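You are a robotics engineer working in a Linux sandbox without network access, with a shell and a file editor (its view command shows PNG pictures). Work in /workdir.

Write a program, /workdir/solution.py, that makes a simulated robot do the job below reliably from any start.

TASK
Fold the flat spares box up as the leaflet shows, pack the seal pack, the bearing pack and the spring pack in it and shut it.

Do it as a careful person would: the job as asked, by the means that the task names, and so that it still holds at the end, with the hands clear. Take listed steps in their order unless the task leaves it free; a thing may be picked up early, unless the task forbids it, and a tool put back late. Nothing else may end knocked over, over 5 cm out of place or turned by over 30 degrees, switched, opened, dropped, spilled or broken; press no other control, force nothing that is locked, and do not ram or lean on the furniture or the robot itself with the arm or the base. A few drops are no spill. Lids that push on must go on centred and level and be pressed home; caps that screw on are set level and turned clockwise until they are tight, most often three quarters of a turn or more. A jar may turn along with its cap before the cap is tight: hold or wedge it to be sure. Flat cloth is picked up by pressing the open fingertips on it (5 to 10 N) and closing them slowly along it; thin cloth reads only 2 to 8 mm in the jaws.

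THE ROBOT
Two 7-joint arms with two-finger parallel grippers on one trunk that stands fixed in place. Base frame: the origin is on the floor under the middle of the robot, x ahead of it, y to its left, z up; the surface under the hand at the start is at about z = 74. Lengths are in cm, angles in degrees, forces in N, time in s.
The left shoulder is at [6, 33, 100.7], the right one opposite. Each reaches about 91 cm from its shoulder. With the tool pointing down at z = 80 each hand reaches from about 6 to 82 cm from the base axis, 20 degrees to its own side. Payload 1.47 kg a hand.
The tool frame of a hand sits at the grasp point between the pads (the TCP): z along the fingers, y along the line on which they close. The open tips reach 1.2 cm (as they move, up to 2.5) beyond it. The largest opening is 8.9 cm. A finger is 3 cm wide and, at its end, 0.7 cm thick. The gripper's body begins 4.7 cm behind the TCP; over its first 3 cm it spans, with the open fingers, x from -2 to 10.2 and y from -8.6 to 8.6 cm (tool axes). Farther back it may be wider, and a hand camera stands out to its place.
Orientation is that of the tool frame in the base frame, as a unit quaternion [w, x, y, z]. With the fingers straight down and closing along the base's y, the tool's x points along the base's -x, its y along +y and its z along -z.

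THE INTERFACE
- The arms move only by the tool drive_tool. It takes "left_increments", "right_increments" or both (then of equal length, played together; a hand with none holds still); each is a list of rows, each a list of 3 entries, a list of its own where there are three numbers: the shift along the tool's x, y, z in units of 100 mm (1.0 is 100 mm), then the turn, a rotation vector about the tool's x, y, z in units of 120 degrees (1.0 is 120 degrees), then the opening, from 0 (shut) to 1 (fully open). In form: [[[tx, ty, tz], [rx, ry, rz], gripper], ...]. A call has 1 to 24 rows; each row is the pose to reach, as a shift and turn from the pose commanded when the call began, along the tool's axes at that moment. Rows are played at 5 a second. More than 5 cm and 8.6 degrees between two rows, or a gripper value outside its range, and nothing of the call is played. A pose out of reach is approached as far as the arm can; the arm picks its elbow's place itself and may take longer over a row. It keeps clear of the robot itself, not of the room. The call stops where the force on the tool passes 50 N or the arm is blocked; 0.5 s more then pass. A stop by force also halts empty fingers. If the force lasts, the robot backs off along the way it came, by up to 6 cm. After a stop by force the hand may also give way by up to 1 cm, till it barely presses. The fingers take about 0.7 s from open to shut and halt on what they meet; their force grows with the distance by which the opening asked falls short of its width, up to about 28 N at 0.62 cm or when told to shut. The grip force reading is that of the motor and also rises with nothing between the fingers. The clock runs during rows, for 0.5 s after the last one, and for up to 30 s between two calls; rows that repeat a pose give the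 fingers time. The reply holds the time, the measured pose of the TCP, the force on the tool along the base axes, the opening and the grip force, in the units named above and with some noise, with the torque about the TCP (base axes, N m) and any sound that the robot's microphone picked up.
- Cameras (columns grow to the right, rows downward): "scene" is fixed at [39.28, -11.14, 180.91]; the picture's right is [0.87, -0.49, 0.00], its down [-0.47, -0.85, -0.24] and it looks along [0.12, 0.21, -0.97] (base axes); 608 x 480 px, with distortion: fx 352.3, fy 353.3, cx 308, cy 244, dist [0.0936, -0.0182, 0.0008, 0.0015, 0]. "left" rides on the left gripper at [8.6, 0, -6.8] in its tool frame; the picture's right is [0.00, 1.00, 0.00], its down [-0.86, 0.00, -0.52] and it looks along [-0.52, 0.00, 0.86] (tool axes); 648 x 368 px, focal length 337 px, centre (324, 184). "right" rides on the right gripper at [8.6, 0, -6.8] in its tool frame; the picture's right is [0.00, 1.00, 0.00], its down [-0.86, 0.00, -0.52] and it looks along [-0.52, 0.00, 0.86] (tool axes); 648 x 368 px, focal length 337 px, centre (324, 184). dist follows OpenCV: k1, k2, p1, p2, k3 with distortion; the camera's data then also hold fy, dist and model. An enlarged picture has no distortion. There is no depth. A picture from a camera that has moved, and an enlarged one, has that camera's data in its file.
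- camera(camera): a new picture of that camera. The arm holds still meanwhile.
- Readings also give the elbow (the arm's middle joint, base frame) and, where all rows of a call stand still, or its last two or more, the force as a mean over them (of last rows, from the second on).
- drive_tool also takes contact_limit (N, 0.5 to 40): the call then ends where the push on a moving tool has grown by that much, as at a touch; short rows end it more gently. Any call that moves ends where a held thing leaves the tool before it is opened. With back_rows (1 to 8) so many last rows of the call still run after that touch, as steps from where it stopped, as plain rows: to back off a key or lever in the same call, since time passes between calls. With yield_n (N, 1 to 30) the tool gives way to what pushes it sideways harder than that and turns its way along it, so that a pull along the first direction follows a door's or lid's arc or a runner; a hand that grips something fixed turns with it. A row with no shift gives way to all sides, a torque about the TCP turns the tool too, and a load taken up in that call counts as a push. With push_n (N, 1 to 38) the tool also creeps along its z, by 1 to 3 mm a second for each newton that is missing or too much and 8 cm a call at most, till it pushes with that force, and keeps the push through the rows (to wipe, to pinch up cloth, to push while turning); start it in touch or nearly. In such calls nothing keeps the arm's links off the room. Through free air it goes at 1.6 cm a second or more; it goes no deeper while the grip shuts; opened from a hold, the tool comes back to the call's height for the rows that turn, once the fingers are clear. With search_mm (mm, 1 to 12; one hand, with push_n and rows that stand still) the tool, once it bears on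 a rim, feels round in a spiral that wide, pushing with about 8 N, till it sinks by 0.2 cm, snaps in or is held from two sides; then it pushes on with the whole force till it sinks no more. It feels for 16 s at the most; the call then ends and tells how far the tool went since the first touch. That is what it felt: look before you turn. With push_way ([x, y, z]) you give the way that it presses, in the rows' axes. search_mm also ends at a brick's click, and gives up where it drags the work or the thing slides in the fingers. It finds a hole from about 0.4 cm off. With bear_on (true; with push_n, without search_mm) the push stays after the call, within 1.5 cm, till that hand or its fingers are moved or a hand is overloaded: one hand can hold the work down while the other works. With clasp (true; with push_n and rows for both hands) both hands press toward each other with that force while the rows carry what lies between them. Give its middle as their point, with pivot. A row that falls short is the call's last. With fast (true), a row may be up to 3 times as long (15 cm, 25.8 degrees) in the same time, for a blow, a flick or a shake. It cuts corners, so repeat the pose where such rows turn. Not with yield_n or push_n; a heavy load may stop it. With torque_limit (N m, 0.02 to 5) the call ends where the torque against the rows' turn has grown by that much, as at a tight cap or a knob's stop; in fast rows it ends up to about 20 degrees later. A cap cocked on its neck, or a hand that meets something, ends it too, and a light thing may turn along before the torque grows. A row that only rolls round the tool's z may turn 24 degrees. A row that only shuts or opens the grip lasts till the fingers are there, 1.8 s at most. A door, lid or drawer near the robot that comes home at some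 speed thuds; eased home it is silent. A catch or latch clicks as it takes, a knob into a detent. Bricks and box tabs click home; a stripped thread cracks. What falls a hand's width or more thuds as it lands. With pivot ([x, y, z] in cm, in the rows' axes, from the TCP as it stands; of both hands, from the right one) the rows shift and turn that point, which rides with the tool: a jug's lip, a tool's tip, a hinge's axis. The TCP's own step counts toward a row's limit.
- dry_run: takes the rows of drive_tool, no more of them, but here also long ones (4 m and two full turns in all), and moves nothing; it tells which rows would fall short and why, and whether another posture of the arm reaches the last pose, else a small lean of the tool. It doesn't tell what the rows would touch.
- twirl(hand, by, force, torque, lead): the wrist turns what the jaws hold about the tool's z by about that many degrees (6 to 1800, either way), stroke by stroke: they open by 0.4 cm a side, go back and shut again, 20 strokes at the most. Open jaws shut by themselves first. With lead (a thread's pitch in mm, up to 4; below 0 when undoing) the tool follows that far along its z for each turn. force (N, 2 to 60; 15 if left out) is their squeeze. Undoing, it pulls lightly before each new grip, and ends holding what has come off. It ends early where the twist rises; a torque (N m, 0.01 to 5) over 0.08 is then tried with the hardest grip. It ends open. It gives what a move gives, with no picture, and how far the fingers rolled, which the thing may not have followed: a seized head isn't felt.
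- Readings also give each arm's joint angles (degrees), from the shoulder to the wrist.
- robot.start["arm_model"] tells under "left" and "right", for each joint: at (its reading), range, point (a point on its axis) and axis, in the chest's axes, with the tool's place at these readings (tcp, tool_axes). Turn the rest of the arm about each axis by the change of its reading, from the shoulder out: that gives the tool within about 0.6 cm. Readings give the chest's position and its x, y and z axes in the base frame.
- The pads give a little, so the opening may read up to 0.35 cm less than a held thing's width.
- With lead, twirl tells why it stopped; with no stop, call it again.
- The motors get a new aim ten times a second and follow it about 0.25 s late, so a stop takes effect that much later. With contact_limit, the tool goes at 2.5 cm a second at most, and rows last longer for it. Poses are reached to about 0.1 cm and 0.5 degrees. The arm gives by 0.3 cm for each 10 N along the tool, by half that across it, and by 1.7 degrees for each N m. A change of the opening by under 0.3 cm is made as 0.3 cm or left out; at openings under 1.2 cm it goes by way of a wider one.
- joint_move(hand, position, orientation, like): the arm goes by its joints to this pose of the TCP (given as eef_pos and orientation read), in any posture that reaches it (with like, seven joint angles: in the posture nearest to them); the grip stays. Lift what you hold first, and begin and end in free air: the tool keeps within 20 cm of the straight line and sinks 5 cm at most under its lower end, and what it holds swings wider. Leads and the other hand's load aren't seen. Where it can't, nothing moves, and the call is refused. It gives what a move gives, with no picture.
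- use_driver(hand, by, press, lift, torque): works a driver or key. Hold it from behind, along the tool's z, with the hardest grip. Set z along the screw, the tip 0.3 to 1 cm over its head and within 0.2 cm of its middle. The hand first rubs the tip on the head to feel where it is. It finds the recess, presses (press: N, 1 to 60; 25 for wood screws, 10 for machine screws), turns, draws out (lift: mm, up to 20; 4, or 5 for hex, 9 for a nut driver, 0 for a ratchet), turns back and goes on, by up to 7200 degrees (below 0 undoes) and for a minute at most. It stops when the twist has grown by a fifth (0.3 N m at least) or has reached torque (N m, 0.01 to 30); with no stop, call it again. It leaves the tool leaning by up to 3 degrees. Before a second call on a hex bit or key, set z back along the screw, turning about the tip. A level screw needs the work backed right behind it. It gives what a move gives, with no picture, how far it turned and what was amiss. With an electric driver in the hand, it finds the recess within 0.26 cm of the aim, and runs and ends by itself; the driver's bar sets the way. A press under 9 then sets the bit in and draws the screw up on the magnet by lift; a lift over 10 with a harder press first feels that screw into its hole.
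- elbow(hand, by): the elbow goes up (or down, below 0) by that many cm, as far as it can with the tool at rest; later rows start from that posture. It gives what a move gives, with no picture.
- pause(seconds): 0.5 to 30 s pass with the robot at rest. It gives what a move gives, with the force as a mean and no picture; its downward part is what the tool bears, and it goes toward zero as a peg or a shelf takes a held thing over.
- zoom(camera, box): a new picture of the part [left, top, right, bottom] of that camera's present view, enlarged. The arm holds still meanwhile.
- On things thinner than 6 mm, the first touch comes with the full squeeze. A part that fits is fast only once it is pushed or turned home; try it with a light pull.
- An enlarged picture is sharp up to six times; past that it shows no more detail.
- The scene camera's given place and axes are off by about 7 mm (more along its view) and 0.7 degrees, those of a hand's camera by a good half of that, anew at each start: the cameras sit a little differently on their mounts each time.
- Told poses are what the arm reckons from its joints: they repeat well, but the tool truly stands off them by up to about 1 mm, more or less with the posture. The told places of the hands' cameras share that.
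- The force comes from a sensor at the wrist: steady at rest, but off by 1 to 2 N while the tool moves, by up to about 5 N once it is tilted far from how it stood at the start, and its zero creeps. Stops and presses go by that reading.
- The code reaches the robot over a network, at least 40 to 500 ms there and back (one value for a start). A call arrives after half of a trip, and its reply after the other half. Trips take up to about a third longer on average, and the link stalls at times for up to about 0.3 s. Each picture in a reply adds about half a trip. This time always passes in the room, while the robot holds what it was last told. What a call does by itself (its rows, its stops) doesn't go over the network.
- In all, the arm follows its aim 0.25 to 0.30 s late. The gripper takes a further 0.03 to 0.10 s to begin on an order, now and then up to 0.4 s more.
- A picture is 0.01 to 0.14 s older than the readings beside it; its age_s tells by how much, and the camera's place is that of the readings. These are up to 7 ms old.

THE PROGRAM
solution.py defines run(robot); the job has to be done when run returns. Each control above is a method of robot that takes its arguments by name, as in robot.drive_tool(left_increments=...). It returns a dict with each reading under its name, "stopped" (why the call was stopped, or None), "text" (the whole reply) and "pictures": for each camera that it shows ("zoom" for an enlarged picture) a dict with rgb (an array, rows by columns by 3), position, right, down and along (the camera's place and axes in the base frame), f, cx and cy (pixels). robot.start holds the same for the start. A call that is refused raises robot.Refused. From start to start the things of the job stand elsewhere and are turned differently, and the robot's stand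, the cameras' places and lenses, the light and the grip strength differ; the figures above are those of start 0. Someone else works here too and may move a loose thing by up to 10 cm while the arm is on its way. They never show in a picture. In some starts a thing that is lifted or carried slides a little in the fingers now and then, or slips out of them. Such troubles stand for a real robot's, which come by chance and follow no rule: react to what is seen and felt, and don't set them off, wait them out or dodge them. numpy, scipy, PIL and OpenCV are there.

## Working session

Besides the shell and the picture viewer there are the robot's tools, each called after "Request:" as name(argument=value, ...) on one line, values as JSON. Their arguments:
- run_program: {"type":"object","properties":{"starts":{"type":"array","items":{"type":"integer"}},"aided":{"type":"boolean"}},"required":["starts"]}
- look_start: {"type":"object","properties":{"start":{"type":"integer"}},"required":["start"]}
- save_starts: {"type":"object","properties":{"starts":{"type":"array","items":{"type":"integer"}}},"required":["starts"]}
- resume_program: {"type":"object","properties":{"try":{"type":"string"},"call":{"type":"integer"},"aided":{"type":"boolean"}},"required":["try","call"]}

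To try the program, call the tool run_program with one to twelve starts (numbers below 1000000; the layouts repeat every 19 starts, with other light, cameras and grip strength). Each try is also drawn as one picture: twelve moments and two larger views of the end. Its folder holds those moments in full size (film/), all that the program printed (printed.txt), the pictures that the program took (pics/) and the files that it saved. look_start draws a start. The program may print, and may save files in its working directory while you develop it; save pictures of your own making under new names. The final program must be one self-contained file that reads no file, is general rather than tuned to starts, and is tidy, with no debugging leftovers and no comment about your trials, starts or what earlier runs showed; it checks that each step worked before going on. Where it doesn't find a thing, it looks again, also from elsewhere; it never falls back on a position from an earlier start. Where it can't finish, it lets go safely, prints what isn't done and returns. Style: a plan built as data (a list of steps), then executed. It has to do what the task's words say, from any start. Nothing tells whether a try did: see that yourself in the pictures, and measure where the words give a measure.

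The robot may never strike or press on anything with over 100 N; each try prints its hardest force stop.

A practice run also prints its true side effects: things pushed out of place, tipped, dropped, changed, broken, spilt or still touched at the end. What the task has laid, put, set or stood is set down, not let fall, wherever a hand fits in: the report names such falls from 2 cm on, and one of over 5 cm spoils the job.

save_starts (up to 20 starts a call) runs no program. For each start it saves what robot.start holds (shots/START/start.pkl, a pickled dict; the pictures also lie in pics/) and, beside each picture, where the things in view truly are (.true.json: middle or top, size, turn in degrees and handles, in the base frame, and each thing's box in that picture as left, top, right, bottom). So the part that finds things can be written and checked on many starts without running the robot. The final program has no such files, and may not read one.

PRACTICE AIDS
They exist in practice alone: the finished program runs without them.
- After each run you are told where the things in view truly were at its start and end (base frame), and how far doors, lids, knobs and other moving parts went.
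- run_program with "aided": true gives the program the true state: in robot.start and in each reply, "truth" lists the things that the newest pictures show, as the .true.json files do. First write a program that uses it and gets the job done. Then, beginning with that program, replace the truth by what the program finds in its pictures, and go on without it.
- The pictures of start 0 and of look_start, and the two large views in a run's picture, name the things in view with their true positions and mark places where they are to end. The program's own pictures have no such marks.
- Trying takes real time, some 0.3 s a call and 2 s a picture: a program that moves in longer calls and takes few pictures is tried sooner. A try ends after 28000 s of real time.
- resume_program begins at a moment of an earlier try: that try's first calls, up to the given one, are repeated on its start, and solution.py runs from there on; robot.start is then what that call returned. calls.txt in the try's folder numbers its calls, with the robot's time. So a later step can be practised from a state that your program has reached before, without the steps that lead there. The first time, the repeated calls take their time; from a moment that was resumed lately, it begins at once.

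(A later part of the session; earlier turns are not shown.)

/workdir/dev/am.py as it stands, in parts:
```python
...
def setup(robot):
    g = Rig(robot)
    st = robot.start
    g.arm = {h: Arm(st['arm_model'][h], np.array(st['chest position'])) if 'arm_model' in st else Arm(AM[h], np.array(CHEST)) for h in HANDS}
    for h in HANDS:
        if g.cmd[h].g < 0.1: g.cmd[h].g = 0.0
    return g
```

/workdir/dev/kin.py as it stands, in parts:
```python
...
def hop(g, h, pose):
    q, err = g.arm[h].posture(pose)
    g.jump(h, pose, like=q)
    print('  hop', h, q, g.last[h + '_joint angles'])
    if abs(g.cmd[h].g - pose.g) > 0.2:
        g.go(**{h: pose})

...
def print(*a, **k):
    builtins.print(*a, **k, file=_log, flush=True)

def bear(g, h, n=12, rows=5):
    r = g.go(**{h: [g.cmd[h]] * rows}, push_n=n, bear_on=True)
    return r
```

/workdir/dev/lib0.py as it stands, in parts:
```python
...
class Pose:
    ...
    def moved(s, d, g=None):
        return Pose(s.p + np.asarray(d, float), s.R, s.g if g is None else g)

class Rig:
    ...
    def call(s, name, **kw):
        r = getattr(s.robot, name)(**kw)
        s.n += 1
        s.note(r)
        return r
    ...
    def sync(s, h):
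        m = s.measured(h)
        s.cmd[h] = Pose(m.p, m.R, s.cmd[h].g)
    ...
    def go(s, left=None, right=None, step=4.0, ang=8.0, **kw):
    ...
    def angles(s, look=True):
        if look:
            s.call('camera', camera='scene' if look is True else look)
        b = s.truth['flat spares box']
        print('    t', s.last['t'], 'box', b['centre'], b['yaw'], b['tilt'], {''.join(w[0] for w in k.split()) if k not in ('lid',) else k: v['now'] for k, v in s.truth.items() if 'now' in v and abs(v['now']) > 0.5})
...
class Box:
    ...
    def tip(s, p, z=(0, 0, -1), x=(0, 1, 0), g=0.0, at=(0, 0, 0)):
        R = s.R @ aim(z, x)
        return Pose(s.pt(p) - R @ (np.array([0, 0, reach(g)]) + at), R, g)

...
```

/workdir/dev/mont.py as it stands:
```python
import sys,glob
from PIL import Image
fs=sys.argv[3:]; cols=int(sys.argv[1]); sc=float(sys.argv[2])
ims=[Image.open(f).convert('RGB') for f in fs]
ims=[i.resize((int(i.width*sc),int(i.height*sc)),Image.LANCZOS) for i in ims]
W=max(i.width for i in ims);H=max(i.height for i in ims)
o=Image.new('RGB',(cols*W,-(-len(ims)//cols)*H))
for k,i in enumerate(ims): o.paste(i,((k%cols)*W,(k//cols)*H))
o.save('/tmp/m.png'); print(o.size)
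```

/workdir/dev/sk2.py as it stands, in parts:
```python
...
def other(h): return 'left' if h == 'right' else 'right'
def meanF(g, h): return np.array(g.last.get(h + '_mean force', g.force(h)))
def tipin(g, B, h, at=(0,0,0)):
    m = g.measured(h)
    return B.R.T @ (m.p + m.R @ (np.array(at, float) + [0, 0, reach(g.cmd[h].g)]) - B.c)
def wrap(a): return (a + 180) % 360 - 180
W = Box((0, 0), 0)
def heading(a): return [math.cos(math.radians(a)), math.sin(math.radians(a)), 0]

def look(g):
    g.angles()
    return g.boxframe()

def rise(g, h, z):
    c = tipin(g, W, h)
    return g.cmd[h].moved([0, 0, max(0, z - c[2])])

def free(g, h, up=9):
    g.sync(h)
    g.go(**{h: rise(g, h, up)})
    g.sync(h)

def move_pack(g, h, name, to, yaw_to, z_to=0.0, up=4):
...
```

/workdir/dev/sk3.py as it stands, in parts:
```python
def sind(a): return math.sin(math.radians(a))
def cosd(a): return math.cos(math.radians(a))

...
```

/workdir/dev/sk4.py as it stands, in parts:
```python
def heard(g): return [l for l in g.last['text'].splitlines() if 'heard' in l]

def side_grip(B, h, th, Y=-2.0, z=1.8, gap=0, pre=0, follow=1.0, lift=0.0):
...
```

View /tmp/m.png

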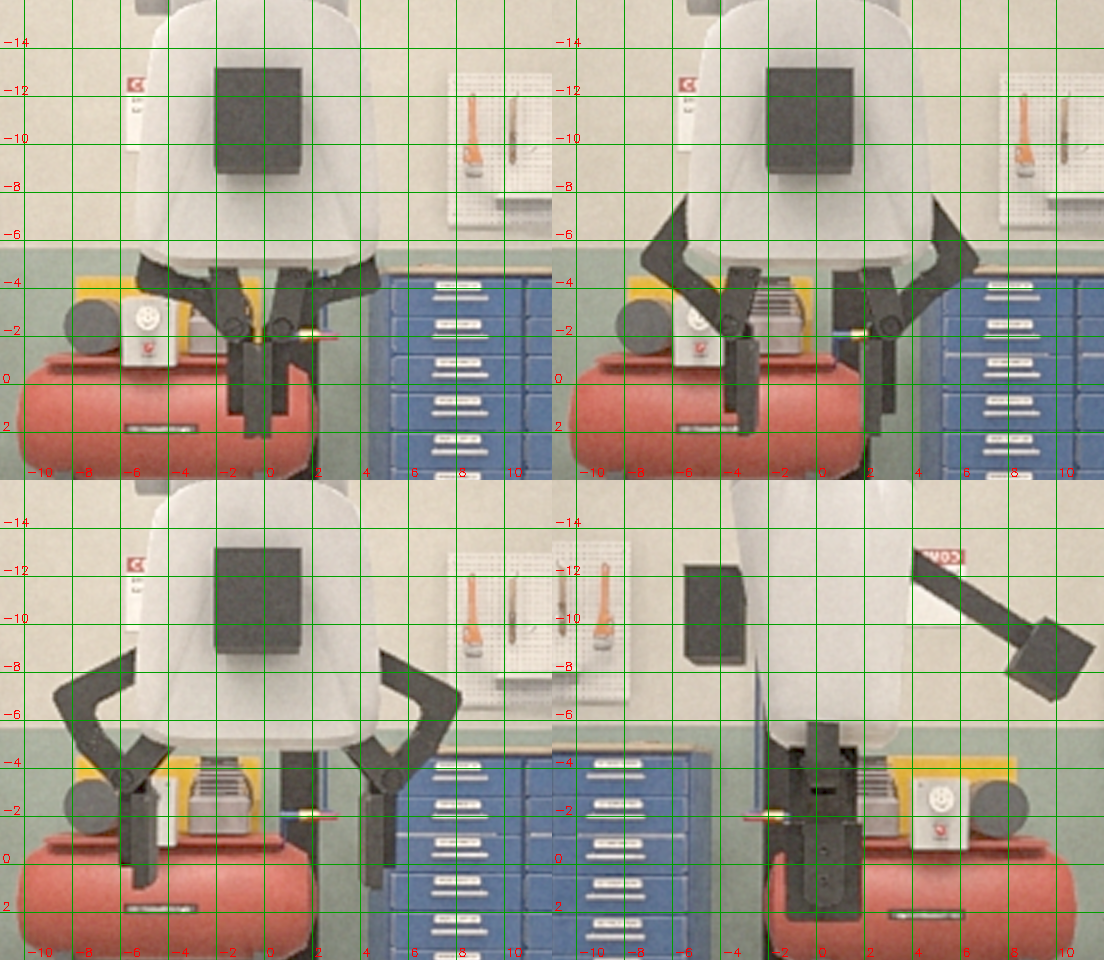

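```bash
cd /workdir; cat >> dev/sk4.py <<'E'

def move_tray(g, h, C):
    B = look(g); pre = 0
    g.go(**{h: [rise(g, h, 14), side_grip(B, h, 0, gap=3, lift=12, pre=pre), side_grip(B, h, 0, gap=3, pre=pre)]})
    g.go(**{h: [side_grip(B, h, 0, pre=pre)] * 4})
    g.go(**{h: [side_grip(B, h, 0, lift=0.2, pre=pre), side_grip(C, h, 0, lift=0.2, pre=pre)] + [side_grip(C, h, 0, pre=pre)] * 3}, step=1.5)
    g.go(**{h: [side_grip(C, h, 0, gap=2)] * 3}); g.go(**{h: side_grip(C, h, 0, gap=2, lift=12)})

def lid_tip(be, la, u=9.8):
    ph = be + la
    pt = lambda u: np.array([6.4 + 4.8 * cosd(be) + u * cosd(ph) + 0.14 * sind(ph), 0.14 + 4.8 * sind(be) + u * sind(ph) - 0.14 * cosd(ph)])
    return pt(u) if ph >= 90 else pt(11.9) - [0, 11.9 - u]
E
cat > dev/e20.py <<'E'
def run(robot):
    g = setup(robot)
    move_tray(g, 'right', Box((56, -6), 90))
    B = look(g)
    move_pack(g, 'left', 'seal pack', B.pt([5.4, 0.6, 0]), 0, 0.28, up=12)
    g.go(left=W.tip([50, 25, 16], x=heading(30)))
    B = look(g)
    move_pack(g, 'right', 'bearing pack', B.pt([0.2, 0.6, 0]), -90, 0.28, up=12)
    B = look(g)
    move_pack(g, 'right', 'spring pack', B.pt([-5.8, 0.6, 0]), 0, 0.28, up=12)
    g.go(right=W.tip([50, -25, 16], x=heading(0)))
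    B = look(g)
    g.call('pause', seconds=0.5); print('calls', g.n)
    K = lambda z: B.tip([8, -6.15, z], x=[0, -1, 0], at=(-1.5, 0, 0))
    g.go(left=[K(14), K(5.4)]); bear(g, 'left', 12, rows=6)
    B = look(g); h = 'right'
    T = lambda Y, z: B.tip([-5.5, Y, z], x=[0, -1, 0], at=(1.5, 0, 0))
    def rep(tag):
        print(f'  {tag}:', tipin(g, B, h, (1.5, 0, 0)), B.R.T @ meanF(g, h), '| holder', B.R.T @ meanF(g, other(h)), heard(g)); g.angles()
    Y, z = lid_tip(22, 7)
    g.go(right=[T(Y + 2, 17), T(Y + 2, z)])
    last = (22, 7)
    for a in ((40, 12), (60, 18), (75, 24), (85, 32), (88, 45), (88, 55), (88, 62), (88, 68), (88, 74), (88, 80), (89, 86), (90, 90), (90, 93)):
        mid = (np.array(last) + a) / 2; last = a
        g.go(right=[T(*lid_tip(*mid))] + [T(*lid_tip(*a))] * 3, step=1.2); rep(a)
    g.call('camera', camera='left')
    g.go(right=g.cmd[h].moved([0, 0, 8]), step=1); rep('off')
    free(g, 'left', 14); rep('free')
    g.call('pause', seconds=10); rep('later')
    g.call('camera', camera='right')
    g.call('pause', seconds=0.5); print('calls', g.n)
E
dev/mk.sh lib0.py kin.py am.py sk2.py sk3.py sk4.py e20.py
```

```text
(no output)
```

Request:
resume_program(try="032_start16", call=344, aided=true)

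```text
start 16: the program ran to its end; ended at 667 s after 70 calls; force stops 0; side effects: sb box lid is still touched; picture: runs/034_start16/film.png
truly, at the start (base frame, cm): flat spares box middle [51.6, 16.2, 74.1], turned 82.0 degrees; seal pack middle [42.5, 41.0, 74.9], turned -66.0 degrees; flat spares box inside top [51.5, 16.2, 74.3], turned 82.0 degrees; bearing pack middle [46.4, -3.4, 74.9], turned 140.0 degrees; spring pack middle [44.4, -21.2, 74.9], turned -146.0 degrees; flat spares box left side middle [50.0, 3.7, 74.1], turned to 0.0 degrees (shut 90.0, open 0.0); flat spares box left back ear middle [41.3, 4.9, 74.1], turned to 0.0 degrees (shut 90.0, open 0.0); flat spares box left front ear middle [58.9, 2.6, 74.1], turned to -0.0 degrees (shut 90.0, open 0.0); flat spares box left lid wing middle [32.9, 7.1, 74.1], turned to 0.0 degrees (shut 90.0, open 0.0); flat spares box right lid wing middle [35.9, 29.9, 74.1], turned to 0.0 degrees (shut 90.0, open 0.0); flat spares box right back ear middle [44.6, 29.8, 74.1], turned to 0.0 degrees (shut 90.0, open 0.0); flat spares box lid middle [34.7, 18.5, 74.1], turned to -0.0 degrees (shut 90.0, open 0.0); flat spares box back wall middle [42.9, 17.4, 74.1], turned to -0.0 degrees (shut 90.0, open 0.0); flat spares box lid flap middle [26.9, 19.5, 74.1], turned to -0.0 degrees (shut 90.0, open 0.0); flat spares box front wall middle [60.4, 15.0, 74.1], turned to -0.0 degrees (shut 90.0, open 0.0); flat spares box right side middle [53.3, 28.6, 74.1], turned to 0.0 degrees (shut 90.0, open 0.0)
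truly, at the end (base frame, cm): flat spares box middle [56.3, -8.6, 74.1], turned 90.0 degrees; flat spares box inside top [56.2, -8.6, 74.3], turned 90.0 degrees; bearing pack middle [55.7, -8.2, 75.2], turned 1.0 degrees; spring pack middle [55.8, -14.4, 75.2], turned -89.0 degrees; flat spares box lid flap middle [59.1, -8.6, 84.8], turned to 99.6 degrees (shut 90.0, open 0.0); flat spares box left lid wing middle [54.9, -17.9, 81.6], turned to 103.3 degrees (shut 90.0, open 0.0); flat spares box lid middle [53.6, -8.6, 82.7], turned to 60.1 degrees (shut 90.0, open 0.0); flat spares box wall top middle [62.4, -8.6, 79.0], turned to 78.3 degrees (shut 90.0, open 0.0); flat spares box left side middle [56.4, -18.8, 76.6], turned to 90.3 degrees (shut 90.0, open 0.0); flat spares box inner wall middle [62.1, -8.6, 76.7], turned to 100.7 degrees (shut 90.0, open 0.0); flat spares box front wall middle [62.8, -8.6, 76.6], turned to 89.5 degrees (shut 90.0, open 0.0); flat spares box right side middle [56.3, 1.5, 76.6], turned to 89.6 degrees (shut 90.0, open 0.0)
truly, parts that move: flat spares box left side turns from 90 (shut) to 0 (open) degrees: 0 at the start, 0 to 90.7 on the way, 90.3 at the end; flat spares box left back ear turns from 90 (shut) to 0 (open) degrees: 0 at the start, 0 to 90 on the way, 89 at the end; flat spares box left front ear turns from 90 (shut) to 0 (open) degrees: -0 at the start, -0 to -0 on the way, -0 at the end; flat spares box left lid wing turns from 90 (shut) to 0 (open) degrees: 0 at the start, 0 to 103.4 on the way, 103.3 at the end; flat spares box right lid wing turns from 90 (shut) to 0 (open) degrees: 0 at the start, 0 to 101.1 on the way, 101 at the end; flat spares box right back ear turns from 90 (shut) to 0 (open) degrees: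 0 at the start, 0 to 90 on the way, 90 at the end; flat spares box lid turns from 90 (shut) to 0 (open) degrees: -0 at the start, -0 to 93 on the way, 60.1 at the end; flat spares box back wall turns from 90 (shut) to 0 (open) degrees: -0 at the start, -0 to 90.5 on the way, 79.6 at the end
```

```bash
cd /workdir; dev/lg | cut -c1-220 | sed -E "s/'(wt|iw|rs|ls|fw|lfe|rfe)': [0-9.]+,? ?//g"; dev/hp 2 1 2
```

```text
runs/034_start16
    t 557.1 box [66.6, -6.7, 74.1] 98.0 0 {'llw': 103.4, 'rlw': 101.1, 'lf': 99.6, 'lbe': 84.9, 'rbe': 79.6, 'lid': 6.7, 'bw': 22.1, }
    t 571.2 box [55.9, -6.1, 74.1] 90.0 0 {'llw': 103.4, 'rlw': 101.1, 'lf': 99.6, 'lbe': 84.9, 'rbe': 79.6, 'lid': 6.8, 'bw': 22.1, }
  hop left [-12.34 -11.68  -0.02 144.    -0.01  47.68  11.65] [-11.7, -11.9, -0.7, 144.3, -0.1, 47.3, 11.6]
seal pack grip 4.56 5.5
   stopped: stopped in row 10 (left hand): the held thing left the tool; the comma []
    t 585.5 box [56.1, -8.5, 74.1] 89.0 0 {'llw': 103.4, 'rlw': 101.1, 'lf': 99.6, 'lbe': 84.9, 'rbe': 79.6, 'lid': 7.2, 'bw': 22.1, }
  hop right [  1.07   9.73  -0.03 119.34   0.01  50.93   1.03] [0.7, 10.0, 0.5, 118.9, -0.2, 51.3, 1.3]
bearing pack grip 4.79 4.6
    t 603.6 box [56.1, -8.5, 74.1] 89.0 0 {'llw': 103.4, 'rlw': 101.1, 'lf': 99.6, 'lbe': 84.9, 'rbe': 79.6, 'lid': 7.2, 'bw': 22.1, }
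  hop right [ -1.49  -8.49   0.01 140.82   0.01  47.67  -1.49] [-1.5, -8.6, 0.0, 141.0, 0.2, 47.4, -1.7]
spring pack grip 3.96 5.9
    t 618.2 box [56.1, -8.5, 74.1] 89.0 0 {'llw': 103.4, 'rlw': 101.1, 'lf': 99.6, 'lbe': 84.9, 'rbe': 79.6, 'lid': 7.2, 'bw': 22.2, }
calls 31
    t 624.2 box [56.1, -8.5, 74.2] 89.0 0 {'llw': 103.4, 'rlw': 101.1, 'lf': 99.6, 'lbe': 84.9, 'rbe': 79.7, 'lid': 7.2, 'bw': 22.2, }
  (40, 12): [-5.6  17.54 10.43] [-0.55  1.6   0.65] | holder [ 1.73 -0.11 11.12] []
    t 629.9 box [56.4, -8.6, 74.1] 90.0 0 {'llw': 103.4, 'rlw': 101.1, 'lf': 99.6, 'lbe': 85.3, 'rbe': 81.1, 'lid': 25.0, 'bw': 27.9, }
  (60, 18): [-5.63 11.45 13.75] [-0.42  0.58  0.05] | holder [ 1.75  0.   11.16] []
    t 632.2 box [56.4, -8.6, 74.1] 90.0 0 {'llw': 103.4, 'rlw': 101.1, 'lf': 99.6, 'lbe': 87.8, 'rbe': 86.7, 'lid': 18.7, 'bw': 58.3, }
  (75, 24): [-5.54  6.25 14.4 ] [-0.09  0.84  0.18] | holder [ 1.62 -0.11 11.11] []
    t 634.5 box [56.4, -8.6, 74.1] 90.0 0 {'llw': 103.4, 'rlw': 101.1, 'lf': 99.6, 'lbe': 88.7, 'rbe': 88.2, 'lid': 22.6, 'bw': 74.6, }
  (85, 32): [-5.57  2.53 13.64] [0.11 0.86 0.37] | holder [ 1.63 -0.09 11.11] []
    t 636.5 box [56.4, -8.6, 74.1] 90.0 0 {'llw': 103.4, 'rlw': 101.1, 'lf': 99.6, 'lbe': 89.6, 'rbe': 89.6, 'lid': 22.8, 'bw': 90.1, }
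  (88, 45): [-5.52  0.03 12.17] [0.48 1.31 1.19] | holder [ 2.05  0.92 12.67] []
    t 638.4 box [56.4, -8.6, 74.2] 90.0 0 {'llw': 103.4, 'rlw': 101.1, 'lf': 99.6, 'lbe': 90.0, 'rbe': 90.0, 'lid': 39.4, 'bw': 90.5, }
  (88, 55): [-5.54 -1.12 10.89] [-0.32  0.38  1.56] | holder [ 2.15  1.37 12.86] []
    t 639.9 box [56.4, -8.6, 74.1] 90.0 0 {'llw': 103.4, 'rlw': 101.1, 'lf': 99.6, 'lbe': 90.0, 'rbe': 90.0, 'lid': 50.0, 'bw': 90.5, }
  (88, 62): [-5.51 -1.83  9.93] [-0.66  0.58  1.3 ] | holder [ 2.13  1.32 12.83] []
    t 641.5 box [56.4, -8.6, 74.1] 90.0 0 {'llw': 103.3, 'rlw': 101.1, 'lf': 99.6, 'lbe': 90.0, 'rbe': 90.0, 'lid': 57.4, 'bw': 90.5, }
  (88, 68): [-5.5  -2.29  9.03] [-0.6  -0.03  1.67] | holder [ 2.12  1.31 12.87] []
    t 643.0 box [56.4, -8.6, 74.1] 90.0 0 {'llw': 103.3, 'rlw': 101.0, 'lf': 99.6, 'lbe': 90.0, 'rbe': 90.0, 'lid': 63.7, 'bw': 90.5, }
  (88, 74): [-5.51 -2.68  8.03] [-0.24 -0.13  1.52] | holder [ 2.14  1.25 12.79] []
    t 644.5 box [56.4, -8.6, 74.1] 90.0 0 {'llw': 103.3, 'rlw': 101.0, 'lf': 99.6, 'lbe': 90.0, 'rbe': 90.0, 'lid': 70.2, 'bw': 90.5, }
  (88, 80): [-5.49 -2.95  7.03] [-0.42 -0.05  1.33] | holder [ 2.08  1.16 12.79] []
    t 646.1 box [56.4, -8.6, 74.1] 90.0 0 {'llw': 103.3, 'rlw': 101.0, 'lf': 99.6, 'lbe': 90.0, 'rbe': 90.0, 'lid': 76.7, 'bw': 90.5, }
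  (89, 86): [-5.49 -3.2   5.84] [-0.41  1.03  1.55] | holder [ 2.04  1.1  12.71] []
    t 647.6 box [56.4, -8.6, 74.1] 90.0 0 {'llw': 103.3, 'rlw': 101.0, 'lf': 99.6, 'lbe': 90.0, 'rbe': 90.0, 'lid': 84.1, 'bw': 90.5, }
  (90, 90): [-5.54 -3.37  5.02] [0.34 0.12 1.62] | holder [ 2.    1.13 12.75] []
    t 649.1 box [56.4, -8.6, 74.1] 90.0 0 {'llw': 103.3, 'rlw': 101.0, 'lf': 99.6, 'lbe': 90.0, 'rbe': 90.0, 'lid': 89.3, 'bw': 90.5, }
  (90, 93): [-5.56 -3.37  4.61] [-0.29  0.04  2.62] | holder [ 1.99  1.05 12.68] []
    t 650.7 box [56.4, -8.6, 74.1] 90.0 0 {'llw': 103.3, 'rlw': 101.0, 'lf': 99.6, 'lbe': 90.0, 'rbe': 90.0, 'lid': 92.9, 'bw': 90.5, }
  off: [-5.43 -3.36 12.5 ] [-0.4   0.09  0.5 ] | holder [ 1.98  1.04 12.7 ] []
    t 653.1 box [56.4, -8.6, 74.1] 90.0 0 {'llw': 103.3, 'rlw': 101.0, 'lf': 99.6, 'lbe': 89.0, 'rbe': 90.0, 'lid': 59.9, 'bw': 79.6, }
  free: [-5.5  -3.44 12.5 ] [-0.1 -0.1  0.8] | holder [0.8  0.22 0.7 ] []
    t 654.6 box [56.3, -8.6, 74.1] 90.0 0 {'llw': 103.3, 'rlw': 101.0, 'lf': 99.6, 'lbe': 89.0, 'rbe': 90.0, 'lid': 60.1, 'bw': 79.6, }
  later: [-5.5  -3.44 12.49] [-0.25 -0.23  0.79] | holder [0.55 0.06 0.27] []
    t 665.3 box [56.3, -8.6, 74.1] 90.0 0 {'llw': 103.3, 'rlw': 101.0, 'lf': 99.6, 'lbe': 89.0, 'rbe': 90.0, 'lid': 60.1, 'bw': 79.6, }
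calls 70
(1296, 368)
```

```bash
cd /workdir; grep -n "650\.\|649\." runs/034_start16/calls.txt; cat > dev/e21.py <<'E'
def run(robot):
    g = setup(robot)
    B = look(g); h = 'right'
    T = lambda Y, z: B.tip([-3, Y, z], x=[0, -1, 0], at=(1.5, 0, 0))
    def rep(tag):
        print(f'  {tag}:', tipin(g, B, h, (1.5, 0, 0)), B.R.T @ meanF(g, h), '| holder', B.R.T @ meanF(g, other(h)), heard(g)); g.angles()
    g.sync(h); c = g.cmd[h]
    for dz in (0.3, 0.6, 0.9, 1.3):
        g.go(right=[c.moved([0, 0, -dz])] * 3); rep(dz)
    g.go(right=[c.moved([0, 0, 0.3])] * 3); rep('level')
    for k in range(6):
        g.call('pause', seconds=30); rep('wait')
    g.go(right=[c.moved([0, 0, 1.5])] * 3); rep('up')
    g.go(right=[c.moved([0, 0, 3])] * 3); rep('up')
    g.go(right=[c.moved(B.R @ [0, 3, 8]), c.moved(B.R @ [0, 10, 16])], step=1); rep('off')
    g.call('pause', seconds=10); rep('later')
    g.call('pause', seconds=0.5); print('calls', g.n)
E
dev/mk.sh lib0.py kin.py am.py sk2.py sk3.py sk4.py e21.py
```

```text
402:402 649.1 s drive_tool
403:403 649.2 s camera
404:404 650.7 s drive_tool
405:405 650.8 s camera
406:406 650.9 s camera
```

Request:
resume_program(try="034_start16", call=404, aided=true)

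```text
start 16: the program ran to its end; ended at 859 s after 32 calls; force stops 1, the hardest at 70 N; side effects: sb box is still touched; sb seals is still touched; picture: runs/035_start16/film.png
truly, at the start (base frame, cm): flat spares box middle [51.6, 16.2, 74.1], turned 82.0 degrees; seal pack middle [42.5, 41.0, 74.9], turned -66.0 degrees; flat spares box inside top [51.5, 16.2, 74.3], turned 82.0 degrees; bearing pack middle [46.4, -3.4, 74.9], turned 140.0 degrees; spring pack middle [44.4, -21.2, 74.9], turned -146.0 degrees; flat spares box left side middle [50.0, 3.7, 74.1], turned to 0.0 degrees (shut 90.0, open 0.0); flat spares box left back ear middle [41.3, 4.9, 74.1], turned to 0.0 degrees (shut 90.0, open 0.0); flat spares box left front ear middle [58.9, 2.6, 74.1], turned to -0.0 degrees (shut 90.0, open 0.0); flat spares box left lid wing middle [32.9, 7.1, 74.1], turned to 0.0 degrees (shut 90.0, open 0.0); flat spares box right lid wing middle [35.9, 29.9, 74.1], turned to 0.0 degrees (shut 90.0, open 0.0); flat spares box right back ear middle [44.6, 29.8, 74.1], turned to 0.0 degrees (shut 90.0, open 0.0); flat spares box lid middle [34.7, 18.5, 74.1], turned to -0.0 degrees (shut 90.0, open 0.0); flat spares box back wall middle [42.9, 17.4, 74.1], turned to -0.0 degrees (shut 90.0, open 0.0); flat spares box lid flap middle [26.9, 19.5, 74.1], turned to -0.0 degrees (shut 90.0, open 0.0); flat spares box front wall middle [60.4, 15.0, 74.1], turned to -0.0 degrees (shut 90.0, open 0.0); flat spares box right side middle [53.3, 28.6, 74.1], turned to 0.0 degrees (shut 90.0, open 0.0)
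truly, at the end (base frame, cm): flat spares box middle [68.8, -2.3, 74.1], turned 55.0 degrees; flat spares box inside top [68.6, -2.2, 74.3], turned 55.0 degrees; bearing pack middle [55.7, -9.7, 74.9], turned -18.0 degrees; spring pack middle [55.3, -14.6, 74.9], turned -93.0 degrees; flat spares box left side middle [63.0, -10.7, 76.6], turned to 88.6 degrees (shut 90.0, open 0.0); flat spares box left back ear middle [59.1, -4.8, 76.6], turned to 79.6 degrees (shut 90.0, open 0.0); flat spares box inner wall middle [73.5, -5.6, 76.7], turned to 100.1 degrees (shut 90.0, open 0.0); flat spares box front wall middle [74.1, -6.0, 76.6], turned to 89.5 degrees (shut 90.0, open 0.0); flat spares box wall top middle [73.8, -5.8, 79.0], turned to 78.8 degrees (shut 90.0, open 0.0); flat spares box back wall middle [61.6, 2.6, 75.0], turned to 21.8 degrees (shut 90.0, open 0.0); flat spares box left lid wing middle [50.9, -1.3, 80.6], turned to 103.2 degrees (shut 90.0, open 0.0); flat spares box right back ear middle [67.6, 7.6, 76.6], turned to 79.6 degrees (shut 90.0, open 0.0); flat spares box right side middle [74.6, 6.1, 76.6], turned to 88.6 degrees (shut 90.0, open 0.0); flat spares box lid middle [55.6, 6.7, 78.9], turned to 8.7 degrees (shut 90.0, open 0.0); flat spares box lid flap middle [52.5, 8.9, 83.4], turned to 99.5 degrees (shut 90.0, open 0.0); flat spares box right lid wing middle [61.5, 14.1, 80.6], turned to 100.9 degrees (shut 90.0, open 0.0)
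truly, parts that move: flat spares box left side turns from 90 (shut) to 0 (open) degrees: 0 at the start, 0 to 90.7 on the way, 88.6 at the end; flat spares box left back ear turns from 90 (shut) to 0 (open) degrees: 0 at the start, 0 to 84.9 on the way, 79.6 at the end; flat spares box left front ear turns from 90 (shut) to 0 (open) degrees: -0 at the start, -0 to -0 on the way, -0 at the end; flat spares box left lid wing turns from 90 (shut) to 0 (open) degrees: 0 at the start, 0 to 103.4 on the way, 103.2 at the end; flat spares box right lid wing turns from 90 (shut) to 0 (open) degrees: 0 at the start, 0 to 101.1 on the way, 100.9 at the end; flat spares box right back ear turns from 90 (shut) to 0 (open) degrees: 0 at the start, 0 to 79.6 on the way, 79.6 at the end; flat spares box lid turns from 90 (shut) to 0 (open) degrees: -0 at the start, -0 to 8.7 on the way, 8.7 at the end; flat spares box back wall turns from 90 (shut) to 0 (open) degrees: -0 at the start, -0 to 22.1 on the way, 21.8 at the end
```

```bash
cd /workdir; dev/lg | cut -c1-220 | sed -E "s/'(wt|iw|rs|ls|fw|lfe|rfe)': [0-9.]+,? ?//g"; python3 dev/mont.py 2 1 $(ls runs/034_start16/pics/*_left.png runs/034_start16/pics/*_right.png)
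```

```text
runs/035_start16
    t 649.9 box [68.6, -2.3, 74.1] 56.0 0 {'lbe': 79.5, 'bw': 21.7, 'llw': 103.3, 'rbe': 79.4, 'lid': 8.7, 'lf': 99.6, 'rlw': 101.0}
  0.3: [-14.96   1.26   4.13] [-0.19 -0.31 -0.06] | holder [ 0.06  2.15 10.76] []
    t 651.3 box [68.6, -2.3, 74.1] 56.0 0 {'lbe': 79.5, 'bw': 21.7, 'llw': 103.3, 'rbe': 79.4, 'lid': 8.7, 'lf': 99.6, 'rlw': 101.0}
  0.6: [-14.98   1.26   3.83] [-0.21 -0.21  0.02] | holder [ 0.05  2.14 10.71] []
    t 652.6 box [68.6, -2.3, 74.1] 56.0 0 {'lbe': 79.5, 'bw': 21.7, 'llw': 103.3, 'rbe': 79.4, 'lid': 8.7, 'lf': 99.6, 'rlw': 101.0}
  0.9: [-15.     1.27   3.55] [-0.3  -0.3   0.01] | holder [ 0.06  2.07 10.67] []
    t 654.0 box [68.6, -2.3, 74.1] 56.0 0 {'lbe': 79.5, 'bw': 21.7, 'llw': 103.3, 'rbe': 79.4, 'lid': 8.7, 'lf': 99.6, 'rlw': 101.0}
  1.3: [-14.99   1.26   3.18] [-0.26 -0.25  0.01] | holder [ 0.06  2.03 10.68] []
    t 655.3 box [68.6, -2.3, 74.1] 56.0 0 {'lbe': 79.5, 'bw': 21.7, 'llw': 103.3, 'rbe': 79.4, 'lid': 8.7, 'lf': 99.6, 'rlw': 101.0}
  level: [-14.97   1.23   4.75] [-0.37 -0.24 -0.01] | holder [-0.06  2.97 11.71] []
    t 656.7 box [68.6, -2.3, 74.1] 56.0 0 {'lbe': 79.5, 'bw': 21.7, 'llw': 103.3, 'rbe': 79.4, 'lid': 8.7, 'lf': 99.6, 'rlw': 101.0}
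  wait: [-14.98   1.23   4.74] [-0.2  -0.31 -0.2 ] | holder [-0.03  2.57 11.8 ] []
    t 687.4 box [68.7, -2.3, 74.1] 56.0 0 {'lbe': 79.5, 'bw': 21.8, 'llw': 103.2, 'rbe': 79.4, 'lid': 8.7, 'lf': 99.6, 'rlw': 100.9}
  wait: [-14.98   1.23   4.74] [-0.29 -0.29 -0.23] | holder [ 0.06  1.72 11.43] []
    t 718.1 box [68.7, -2.3, 74.1] 56.0 0 {'lbe': 79.6, 'bw': 21.8, 'llw': 103.2, 'rbe': 79.5, 'lid': 8.7, 'lf': 99.6, 'rlw': 100.9}
  wait: [-14.98   1.22   4.74] [-0.28 -0.28 -0.26] | holder [ 0.14  1.28 11.28] []
    t 748.8 box [68.7, -2.3, 74.1] 56.0 0 {'lbe': 79.6, 'bw': 21.8, 'llw': 103.2, 'rbe': 79.5, 'lid': 8.7, 'lf': 99.6, 'rlw': 100.9}
  wait: [-14.98   1.22   4.73] [-0.3  -0.26 -0.27] | holder [ 0.22  0.99 11.2 ] []
    t 779.5 box [68.7, -2.3, 74.1] 55.0 0 {'lbe': 79.6, 'bw': 21.8, 'llw': 103.2, 'rbe': 79.5, 'lid': 8.7, 'lf': 99.6, 'rlw': 100.9}
  wait: [-14.98   1.22   4.73] [-0.25 -0.23 -0.3 ] | holder [ 0.29  0.77 11.16] []
    t 810.3 box [68.7, -2.3, 74.1] 55.0 0 {'lbe': 79.6, 'bw': 21.8, 'llw': 103.2, 'rbe': 79.5, 'lid': 8.7, 'lf': 99.6, 'rlw': 100.9}
  wait: [-14.98   1.22   4.73] [-0.27 -0.17 -0.27] | holder [ 0.39  0.58 11.1 ] []
    t 841.0 box [68.8, -2.3, 74.1] 55.0 0 {'lbe': 79.6, 'bw': 21.8, 'llw': 103.2, 'rbe': 79.6, 'lid': 8.7, 'lf': 99.6, 'rlw': 100.9}
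  up: [-14.99   1.26   5.93] [-0.41  0.01 -0.1 ] | holder [ 0.45  0.5  11.11] []
    t 842.3 box [68.8, -2.3, 74.1] 55.0 0 {'lbe': 79.6, 'bw': 21.8, 'llw': 103.2, 'rbe': 79.6, 'lid': 8.7, 'lf': 99.6, 'rlw': 100.9}
  up: [-14.98   1.24   7.46] [-0.52 -0.04 -0.07] | holder [ 0.45  0.48 11.12] []
    t 843.7 box [68.8, -2.3, 74.1] 55.0 0 {'lbe': 79.6, 'bw': 21.8, 'llw': 103.2, 'rbe': 79.6, 'lid': 8.7, 'lf': 99.6, 'rlw': 100.9}
   stopped:  ['right hand out of reach, approached as far as the arm can: row 11 (row 11: the arm would meet the other arm; short by 1.1 cm and 0.0 degrees)']
  off: [-15.03   6.73  15.27] [-0.22 -0.03 -0.2 ] | holder [ 0.39  0.5  11.  ] []
    t 846.6 box [68.8, -2.3, 74.1] 55.0 0 {'lbe': 79.6, 'bw': 21.8, 'llw': 103.2, 'rbe': 79.6, 'lid': 8.7, 'lf': 99.5, 'rlw': 100.9}
  later: [-15.02   6.71  15.27] [-0.3  -0.12 -0.3 ] | holder [ 0.46  0.42 11.09] []
    t 857.5 box [68.8, -2.3, 74.1] 55.0 0 {'lbe': 79.6, 'bw': 21.8, 'llw': 103.2, 'rbe': 79.6, 'lid': 8.7, 'lf': 99.5, 'rlw': 100.9}
calls 32
(1296, 368)
```

View /tmp/m.png

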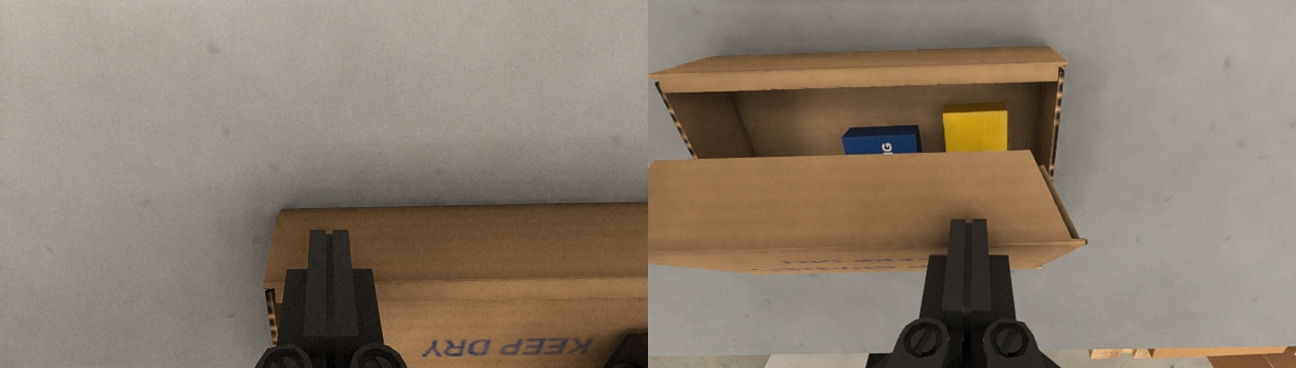

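```bash
cd /workdir; cat >> dev/sk4.py <<'E'

def bring_tray(g, h, C):
    for k in range(4):
        B = look(g)
        if np.linalg.norm(B.c - C.c) < 1.5 and abs(wrap(B.yaw - C.yaw)) < 4: return B
        move_tray(g, h, C)
E
cat > dev/e21.py <<'E'
def run(robot):
    g = setup(robot)
    B = bring_tray(g, 'right', Box((56, -6), 90))
    g.go(right=W.tip([50, -25, 18], x=heading(0)))
    hop(g, 'left', W.tip([58, 14, 18], x=heading(0)))
    g.call('pause', seconds=0.5); print('calls', g.n)
    K = lambda z: B.tip([8, -6.15, z], x=[0, -1, 0], at=(-1.5, 0, 0))
    g.go(left=[K(14), K(5.4)]); bear(g, 'left', 12, rows=6)
    B = look(g); h = 'right'
    T = lambda Y, z: B.tip([-5.5, Y, z], x=[0, -1, 0], at=(1.5, 0, 0))
    def rep(tag):
        print(f'  {tag}:', tipin(g, B, h, (1.5, 0, 0)), B.R.T @ meanF(g, h), '| holder', B.R.T @ meanF(g, other(h)), heard(g)); g.angles()
    Y, z = lid_tip(22, 7)
    g.go(right=[T(Y + 2, 17), T(Y + 2, z)])
    g.go(right=[T(*lid_tip(*a)) for a in ((40, 12), (60, 18), (75, 24), (85, 32), (88, 45), (88, 55), (88, 62), (88, 68), (88, 74), (88, 80), (89, 86), (90, 90), (90, 90), (90, 90))], step=1.2); rep('shut')
    c = g.cmd[h]
    for dz in (0.5, 1.0, 1.5):
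        g.go(right=[c.moved([0, 0, -dz])] * 3); rep(dz)
    g.go(right=[c] * 3); rep('level')
    for k in range(6):
        g.call('pause', seconds=30); rep('wait')
    g.go(right=[c.moved([0, 0, 1.5])] * 3); rep('up')
    g.go(right=[c.moved([0, 0, 3])] * 3); rep('up')
    g.go(right=[c.moved(B.R @ [0, 3, 8]), c.moved(B.R @ [0, 10, 16])], step=1); rep('off')
    g.call('pause', seconds=10); rep('later')
    g.call('pause', seconds=0.5); print('calls', g.n)
E
dev/mk.sh lib0.py kin.py am.py sk2.py sk3.py sk4.py e21.py
```

```text
(no output)
```

Request:
resume_program(try="032_start16", call=344, aided=true)

```text
start 16: the program ran to its end; ended at 800 s after 47 calls; force stops 0; side effects: sb box roll is still touched; picture: runs/036_start16/film.png
truly, at the start (base frame, cm): flat spares box middle [51.6, 16.2, 74.1], turned 82.0 degrees; seal pack middle [42.5, 41.0, 74.9], turned -66.0 degrees; flat spares box inside top [51.5, 16.2, 74.3], turned 82.0 degrees; bearing pack middle [46.4, -3.4, 74.9], turned 140.0 degrees; spring pack middle [44.4, -21.2, 74.9], turned -146.0 degrees; flat spares box left side middle [50.0, 3.7, 74.1], turned to 0.0 degrees (shut 90.0, open 0.0); flat spares box left back ear middle [41.3, 4.9, 74.1], turned to 0.0 degrees (shut 90.0, open 0.0); flat spares box left front ear middle [58.9, 2.6, 74.1], turned to -0.0 degrees (shut 90.0, open 0.0); flat spares box left lid wing middle [32.9, 7.1, 74.1], turned to 0.0 degrees (shut 90.0, open 0.0); flat spares box right lid wing middle [35.9, 29.9, 74.1], turned to 0.0 degrees (shut 90.0, open 0.0); flat spares box right back ear middle [44.6, 29.8, 74.1], turned to 0.0 degrees (shut 90.0, open 0.0); flat spares box lid middle [34.7, 18.5, 74.1], turned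 to -0.0 degrees (shut 90.0, open 0.0); flat spares box back wall middle [42.9, 17.4, 74.1], turned to -0.0 degrees (shut 90.0, open 0.0); flat spares box lid flap middle [26.9, 19.5, 74.1], turned to -0.0 degrees (shut 90.0, open 0.0); flat spares box front wall middle [60.4, 15.0, 74.1], turned to -0.0 degrees (shut 90.0, open 0.0); flat spares box right side middle [53.3, 28.6, 74.1], turned to 0.0 degrees (shut 90.0, open 0.0)
truly, at the end (base frame, cm): flat spares box middle [56.5, -6.4, 74.2], turned 92.0 degrees; seal pack middle [42.5, 41.0, 74.9], turned -66.0 degrees; flat spares box inside top [56.3, -6.4, 74.3], turned 92.0 degrees; bearing pack middle [55.2, -32.1, 74.9], turned 90.0 degrees; spring pack middle [45.0, -34.0, 74.9], turned -90.0 degrees; flat spares box wall top middle [62.6, -6.2, 79.0], turned to 78.5 degrees (shut 90.0, open 0.0); flat spares box right side middle [56.2, 3.8, 76.6], turned to 89.5 degrees (shut 90.0, open 0.0); flat spares box front wall middle [62.9, -6.2, 76.6], turned to 89.5 degrees (shut 90.0, open 0.0); flat spares box inner wall middle [62.2, -6.2, 76.7], turned to 100.5 degrees (shut 90.0, open 0.0); flat spares box lid flap middle [52.0, -6.5, 88.4], turned to 99.7 degrees (shut 90.0, open 0.0); flat spares box right lid wing middle [50.1, 2.8, 83.4], turned to 101.0 degrees (shut 90.0, open 0.0); flat spares box right back ear middle [50.0, 0.9, 76.6], turned to 86.7 degrees (shut 90.0, open 0.0); flat spares box lid middle [48.6, -6.6, 83.6], turned to 54.2 degrees (shut 90.0, open 0.0); flat spares box left lid wing middle [50.6, -15.9, 83.4], turned to 103.3 degrees (shut 90.0, open 0.0); flat spares box back wall middle [48.6, -6.6, 76.0], turned to 51.2 degrees (shut 90.0, open 0.0); flat spares box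 left side middle [56.8, -16.5, 76.6], turned to 90.3 degrees (shut 90.0, open 0.0)
truly, parts that move: flat spares box left side turns from 90 (shut) to 0 (open) degrees: 0 at the start, 0 to 90.7 on the way, 90.3 at the end; flat spares box left back ear turns from 90 (shut) to 0 (open) degrees: 0 at the start, 0 to 90.1 on the way, 89.3 at the end; flat spares box left front ear turns from 90 (shut) to 0 (open) degrees: -0 at the start, -0 to -0 on the way, -0 at the end; flat spares box left lid wing turns from 90 (shut) to 0 (open) degrees: 0 at the start, 0 to 103.4 on the way, 103.3 at the end; flat spares box right lid wing turns from 90 (shut) to 0 (open) degrees: 0 at the start, 0 to 101.1 on the way, 101 at the end; flat spares box right back ear turns from 90 (shut) to 0 (open) degrees: 0 at the start, 0 to 86.7 on the way, 86.7 at the end; flat spares box lid turns from 90 (shut) to 0 (open) degrees: -0 at the start, -0 to 93.1 on the way, 54.2 at the end; flat spares box back wall turns from 90 (shut) to 0 (open) degrees: -0 at the start, -0 to 90.6 on the way, 51.2 at the end
```

```bash
cd /workdir; dev/lg | cut -c1-220 | sed -E "s/'(wt|iw|rs|ls|fw|lfe|rfe)': [0-9.]+,? ?//g"
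```

```text
runs/036_start16
    t 557.1 box [66.6, -6.7, 74.1] 98.0 0 {'llw': 103.4, 'rlw': 101.1, 'lf': 99.6, 'lbe': 84.9, 'rbe': 79.6, 'lid': 6.7, 'bw': 22.1, }
    t 557.1 box [66.6, -6.7, 74.1] 98.0 0 {'llw': 103.4, 'rlw': 101.1, 'lf': 99.6, 'lbe': 84.9, 'rbe': 79.6, 'lid': 6.7, 'bw': 22.1, }
    t 570.4 box [56.0, -6.1, 74.1] 90.0 0 {'llw': 103.4, 'rlw': 101.1, 'lf': 99.6, 'lbe': 84.9, 'rbe': 79.6, 'lid': 6.8, 'bw': 22.1, }
  hop left [20.33 16.97 -0.27 99.05  0.08 63.98 20.02] [20.5, 17.1, -0.3, 98.7, 0.0, 64.2, 20.1]
calls 11
    t 579.3 box [56.0, -6.1, 74.5] 90.0 3 {'llw': 103.4, 'rlw': 101.1, 'lf': 99.6, 'lbe': 84.9, 'rbe': 79.6, 'lid': 6.9, 'bw': 22.1, }
  shut: [-5.52 -3.43  5.11] [-0.38  0.1   1.43] | holder [ 1.67  0.45 12.29] []
    t 591.8 box [56.5, -6.4, 74.1] 92.0 0 {'llw': 103.3, 'rlw': 101.0, 'lf': 99.6, 'lbe': 89.9, 'rbe': 79.7, 'lid': 88.8, 'bw': 90.4, }
  0.5: [-5.51 -3.44  4.66] [-0.56 -0.25  2.48] | holder [ 1.65  0.41 12.26] []
    t 593.1 box [56.5, -6.4, 74.1] 92.0 0 {'llw': 103.3, 'rlw': 101.0, 'lf': 99.6, 'lbe': 89.8, 'rbe': 79.7, 'lid': 92.7, 'bw': 90.4, }
  1.0: [-5.53 -3.45  4.57] [-2.    2.41  9.27] | holder [ 1.55  0.07 12.  ] []
    t 594.5 box [56.5, -6.4, 74.1] 92.0 0 {'llw': 103.3, 'rlw': 101.0, 'lf': 99.8, 'lbe': 90.0, 'rbe': 79.7, 'lid': 93.1, 'bw': 90.5, }
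  1.5: [-5.53 -3.46  4.54] [-4.06  6.57 18.29] | holder [ 1.43 -0.35 11.6 ] []
    t 595.8 box [56.5, -6.4, 74.1] 92.0 0 {'llw': 103.3, 'rlw': 101.0, 'lf': 100.0, 'lbe': 90.1, 'rbe': 79.7, 'lid': 93.0, 'bw': 90.6, }
  level: [-5.52 -3.4   5.08] [-0.49  0.52  1.06] | holder [ 1.67  0.31 12.13] []
    t 597.1 box [56.5, -6.4, 74.2] 92.0 0 {'llw': 103.3, 'rlw': 101.0, 'lf': 99.7, 'lbe': 89.5, 'rbe': 79.7, 'lid': 90.6, 'bw': 88.7, }
  wait: [-5.52 -3.39  5.04] [-0.7  -0.05  1.11] | holder [ 1.66  0.17 12.05] []
    t 627.9 box [56.5, -6.4, 74.2] 92.0 0 {'llw': 103.3, 'rlw': 101.0, 'lf': 99.7, 'lbe': 89.5, 'rbe': 79.7, 'lid': 91.1, 'bw': 88.5, }
  wait: [-5.52 -3.39  5.04] [-0.78  0.03  1.04] | holder [ 1.49 -0.02 11.85] []
    t 658.6 box [56.5, -6.4, 74.2] 92.0 0 {'llw': 103.3, 'rlw': 101.0, 'lf': 99.7, 'lbe': 89.5, 'rbe': 79.7, 'lid': 91.1, 'bw': 88.5, }
  wait: [-5.52 -3.39  5.04] [-0.77  0.04  0.88] | holder [ 1.33 -0.08 11.73] []
    t 689.3 box [56.5, -6.4, 74.2] 92.0 0 {'llw': 103.3, 'rlw': 101.0, 'lf': 99.7, 'lbe': 89.5, 'rbe': 79.7, 'lid': 91.1, 'bw': 88.5, }
  wait: [-5.52 -3.39  5.04] [-0.78  0.11  0.84] | holder [ 1.22 -0.15 11.67] []
    t 720.0 box [56.5, -6.4, 74.2] 92.0 0 {'llw': 103.3, 'rlw': 101.0, 'lf': 99.7, 'lbe': 89.5, 'rbe': 79.7, 'lid': 91.1, 'bw': 88.5, }
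  wait: [-5.52 -3.39  5.04] [-0.72  0.11  0.8 ] | holder [ 1.18 -0.18 11.66] []
    t 750.7 box [56.5, -6.4, 74.2] 92.0 0 {'llw': 103.3, 'rlw': 101.0, 'lf': 99.7, 'lbe': 89.5, 'rbe': 79.7, 'lid': 91.1, 'bw': 88.5, }
  wait: [-5.52 -3.39  5.04] [-0.72  0.14  0.78] | holder [ 1.14 -0.22 11.67] []
    t 781.5 box [56.5, -6.4, 74.2] 92.0 0 {'llw': 103.3, 'rlw': 101.0, 'lf': 99.7, 'lbe': 89.5, 'rbe': 79.7, 'lid': 91.1, 'bw': 88.5, }
  up: [-5.48 -3.42  6.56] [-0.14  0.23  0.6 ] | holder [ 1.08 -0.22 11.68] []
    t 782.8 box [56.5, -6.4, 74.2] 92.0 0 {'llw': 103.3, 'rlw': 101.0, 'lf': 99.7, 'lbe': 89.4, 'rbe': 79.7, 'lid': 83.6, 'bw': 87.0, }
  up: [-5.51 -3.36  8.07] [-0.41  0.29  0.46] | holder [ 1.1  -0.25 11.61] []
    t 784.2 box [56.5, -6.4, 74.2] 92.0 0 {'llw': 103.3, 'rlw': 101.0, 'lf': 99.7, 'lbe': 89.3, 'rbe': 79.7, 'lid': 76.6, 'bw': 85.6, }
  off: [-5.5   6.61 21.12] [-0.3  0.1 -0.2] | holder [ 1.1 -0.4 11.7] []
    t 788.5 box [56.5, -6.4, 74.2] 92.0 0 {'llw': 103.3, 'rlw': 101.0, 'lf': 99.7, 'lbe': 89.3, 'rbe': 86.7, 'lid': 54.2, 'bw': 51.2, }
  later: [-5.5  6.6 21.1] [-0.31  0.09 -0.27] | holder [ 1.11 -0.29 11.72] []
    t 799.2 box [56.5, -6.4, 74.2] 92.0 0 {'llw': 103.3, 'rlw': 101.0, 'lf': 99.7, 'lbe': 89.3, 'rbe': 86.7, 'lid': 54.2, 'bw': 51.2, }
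calls 47
```

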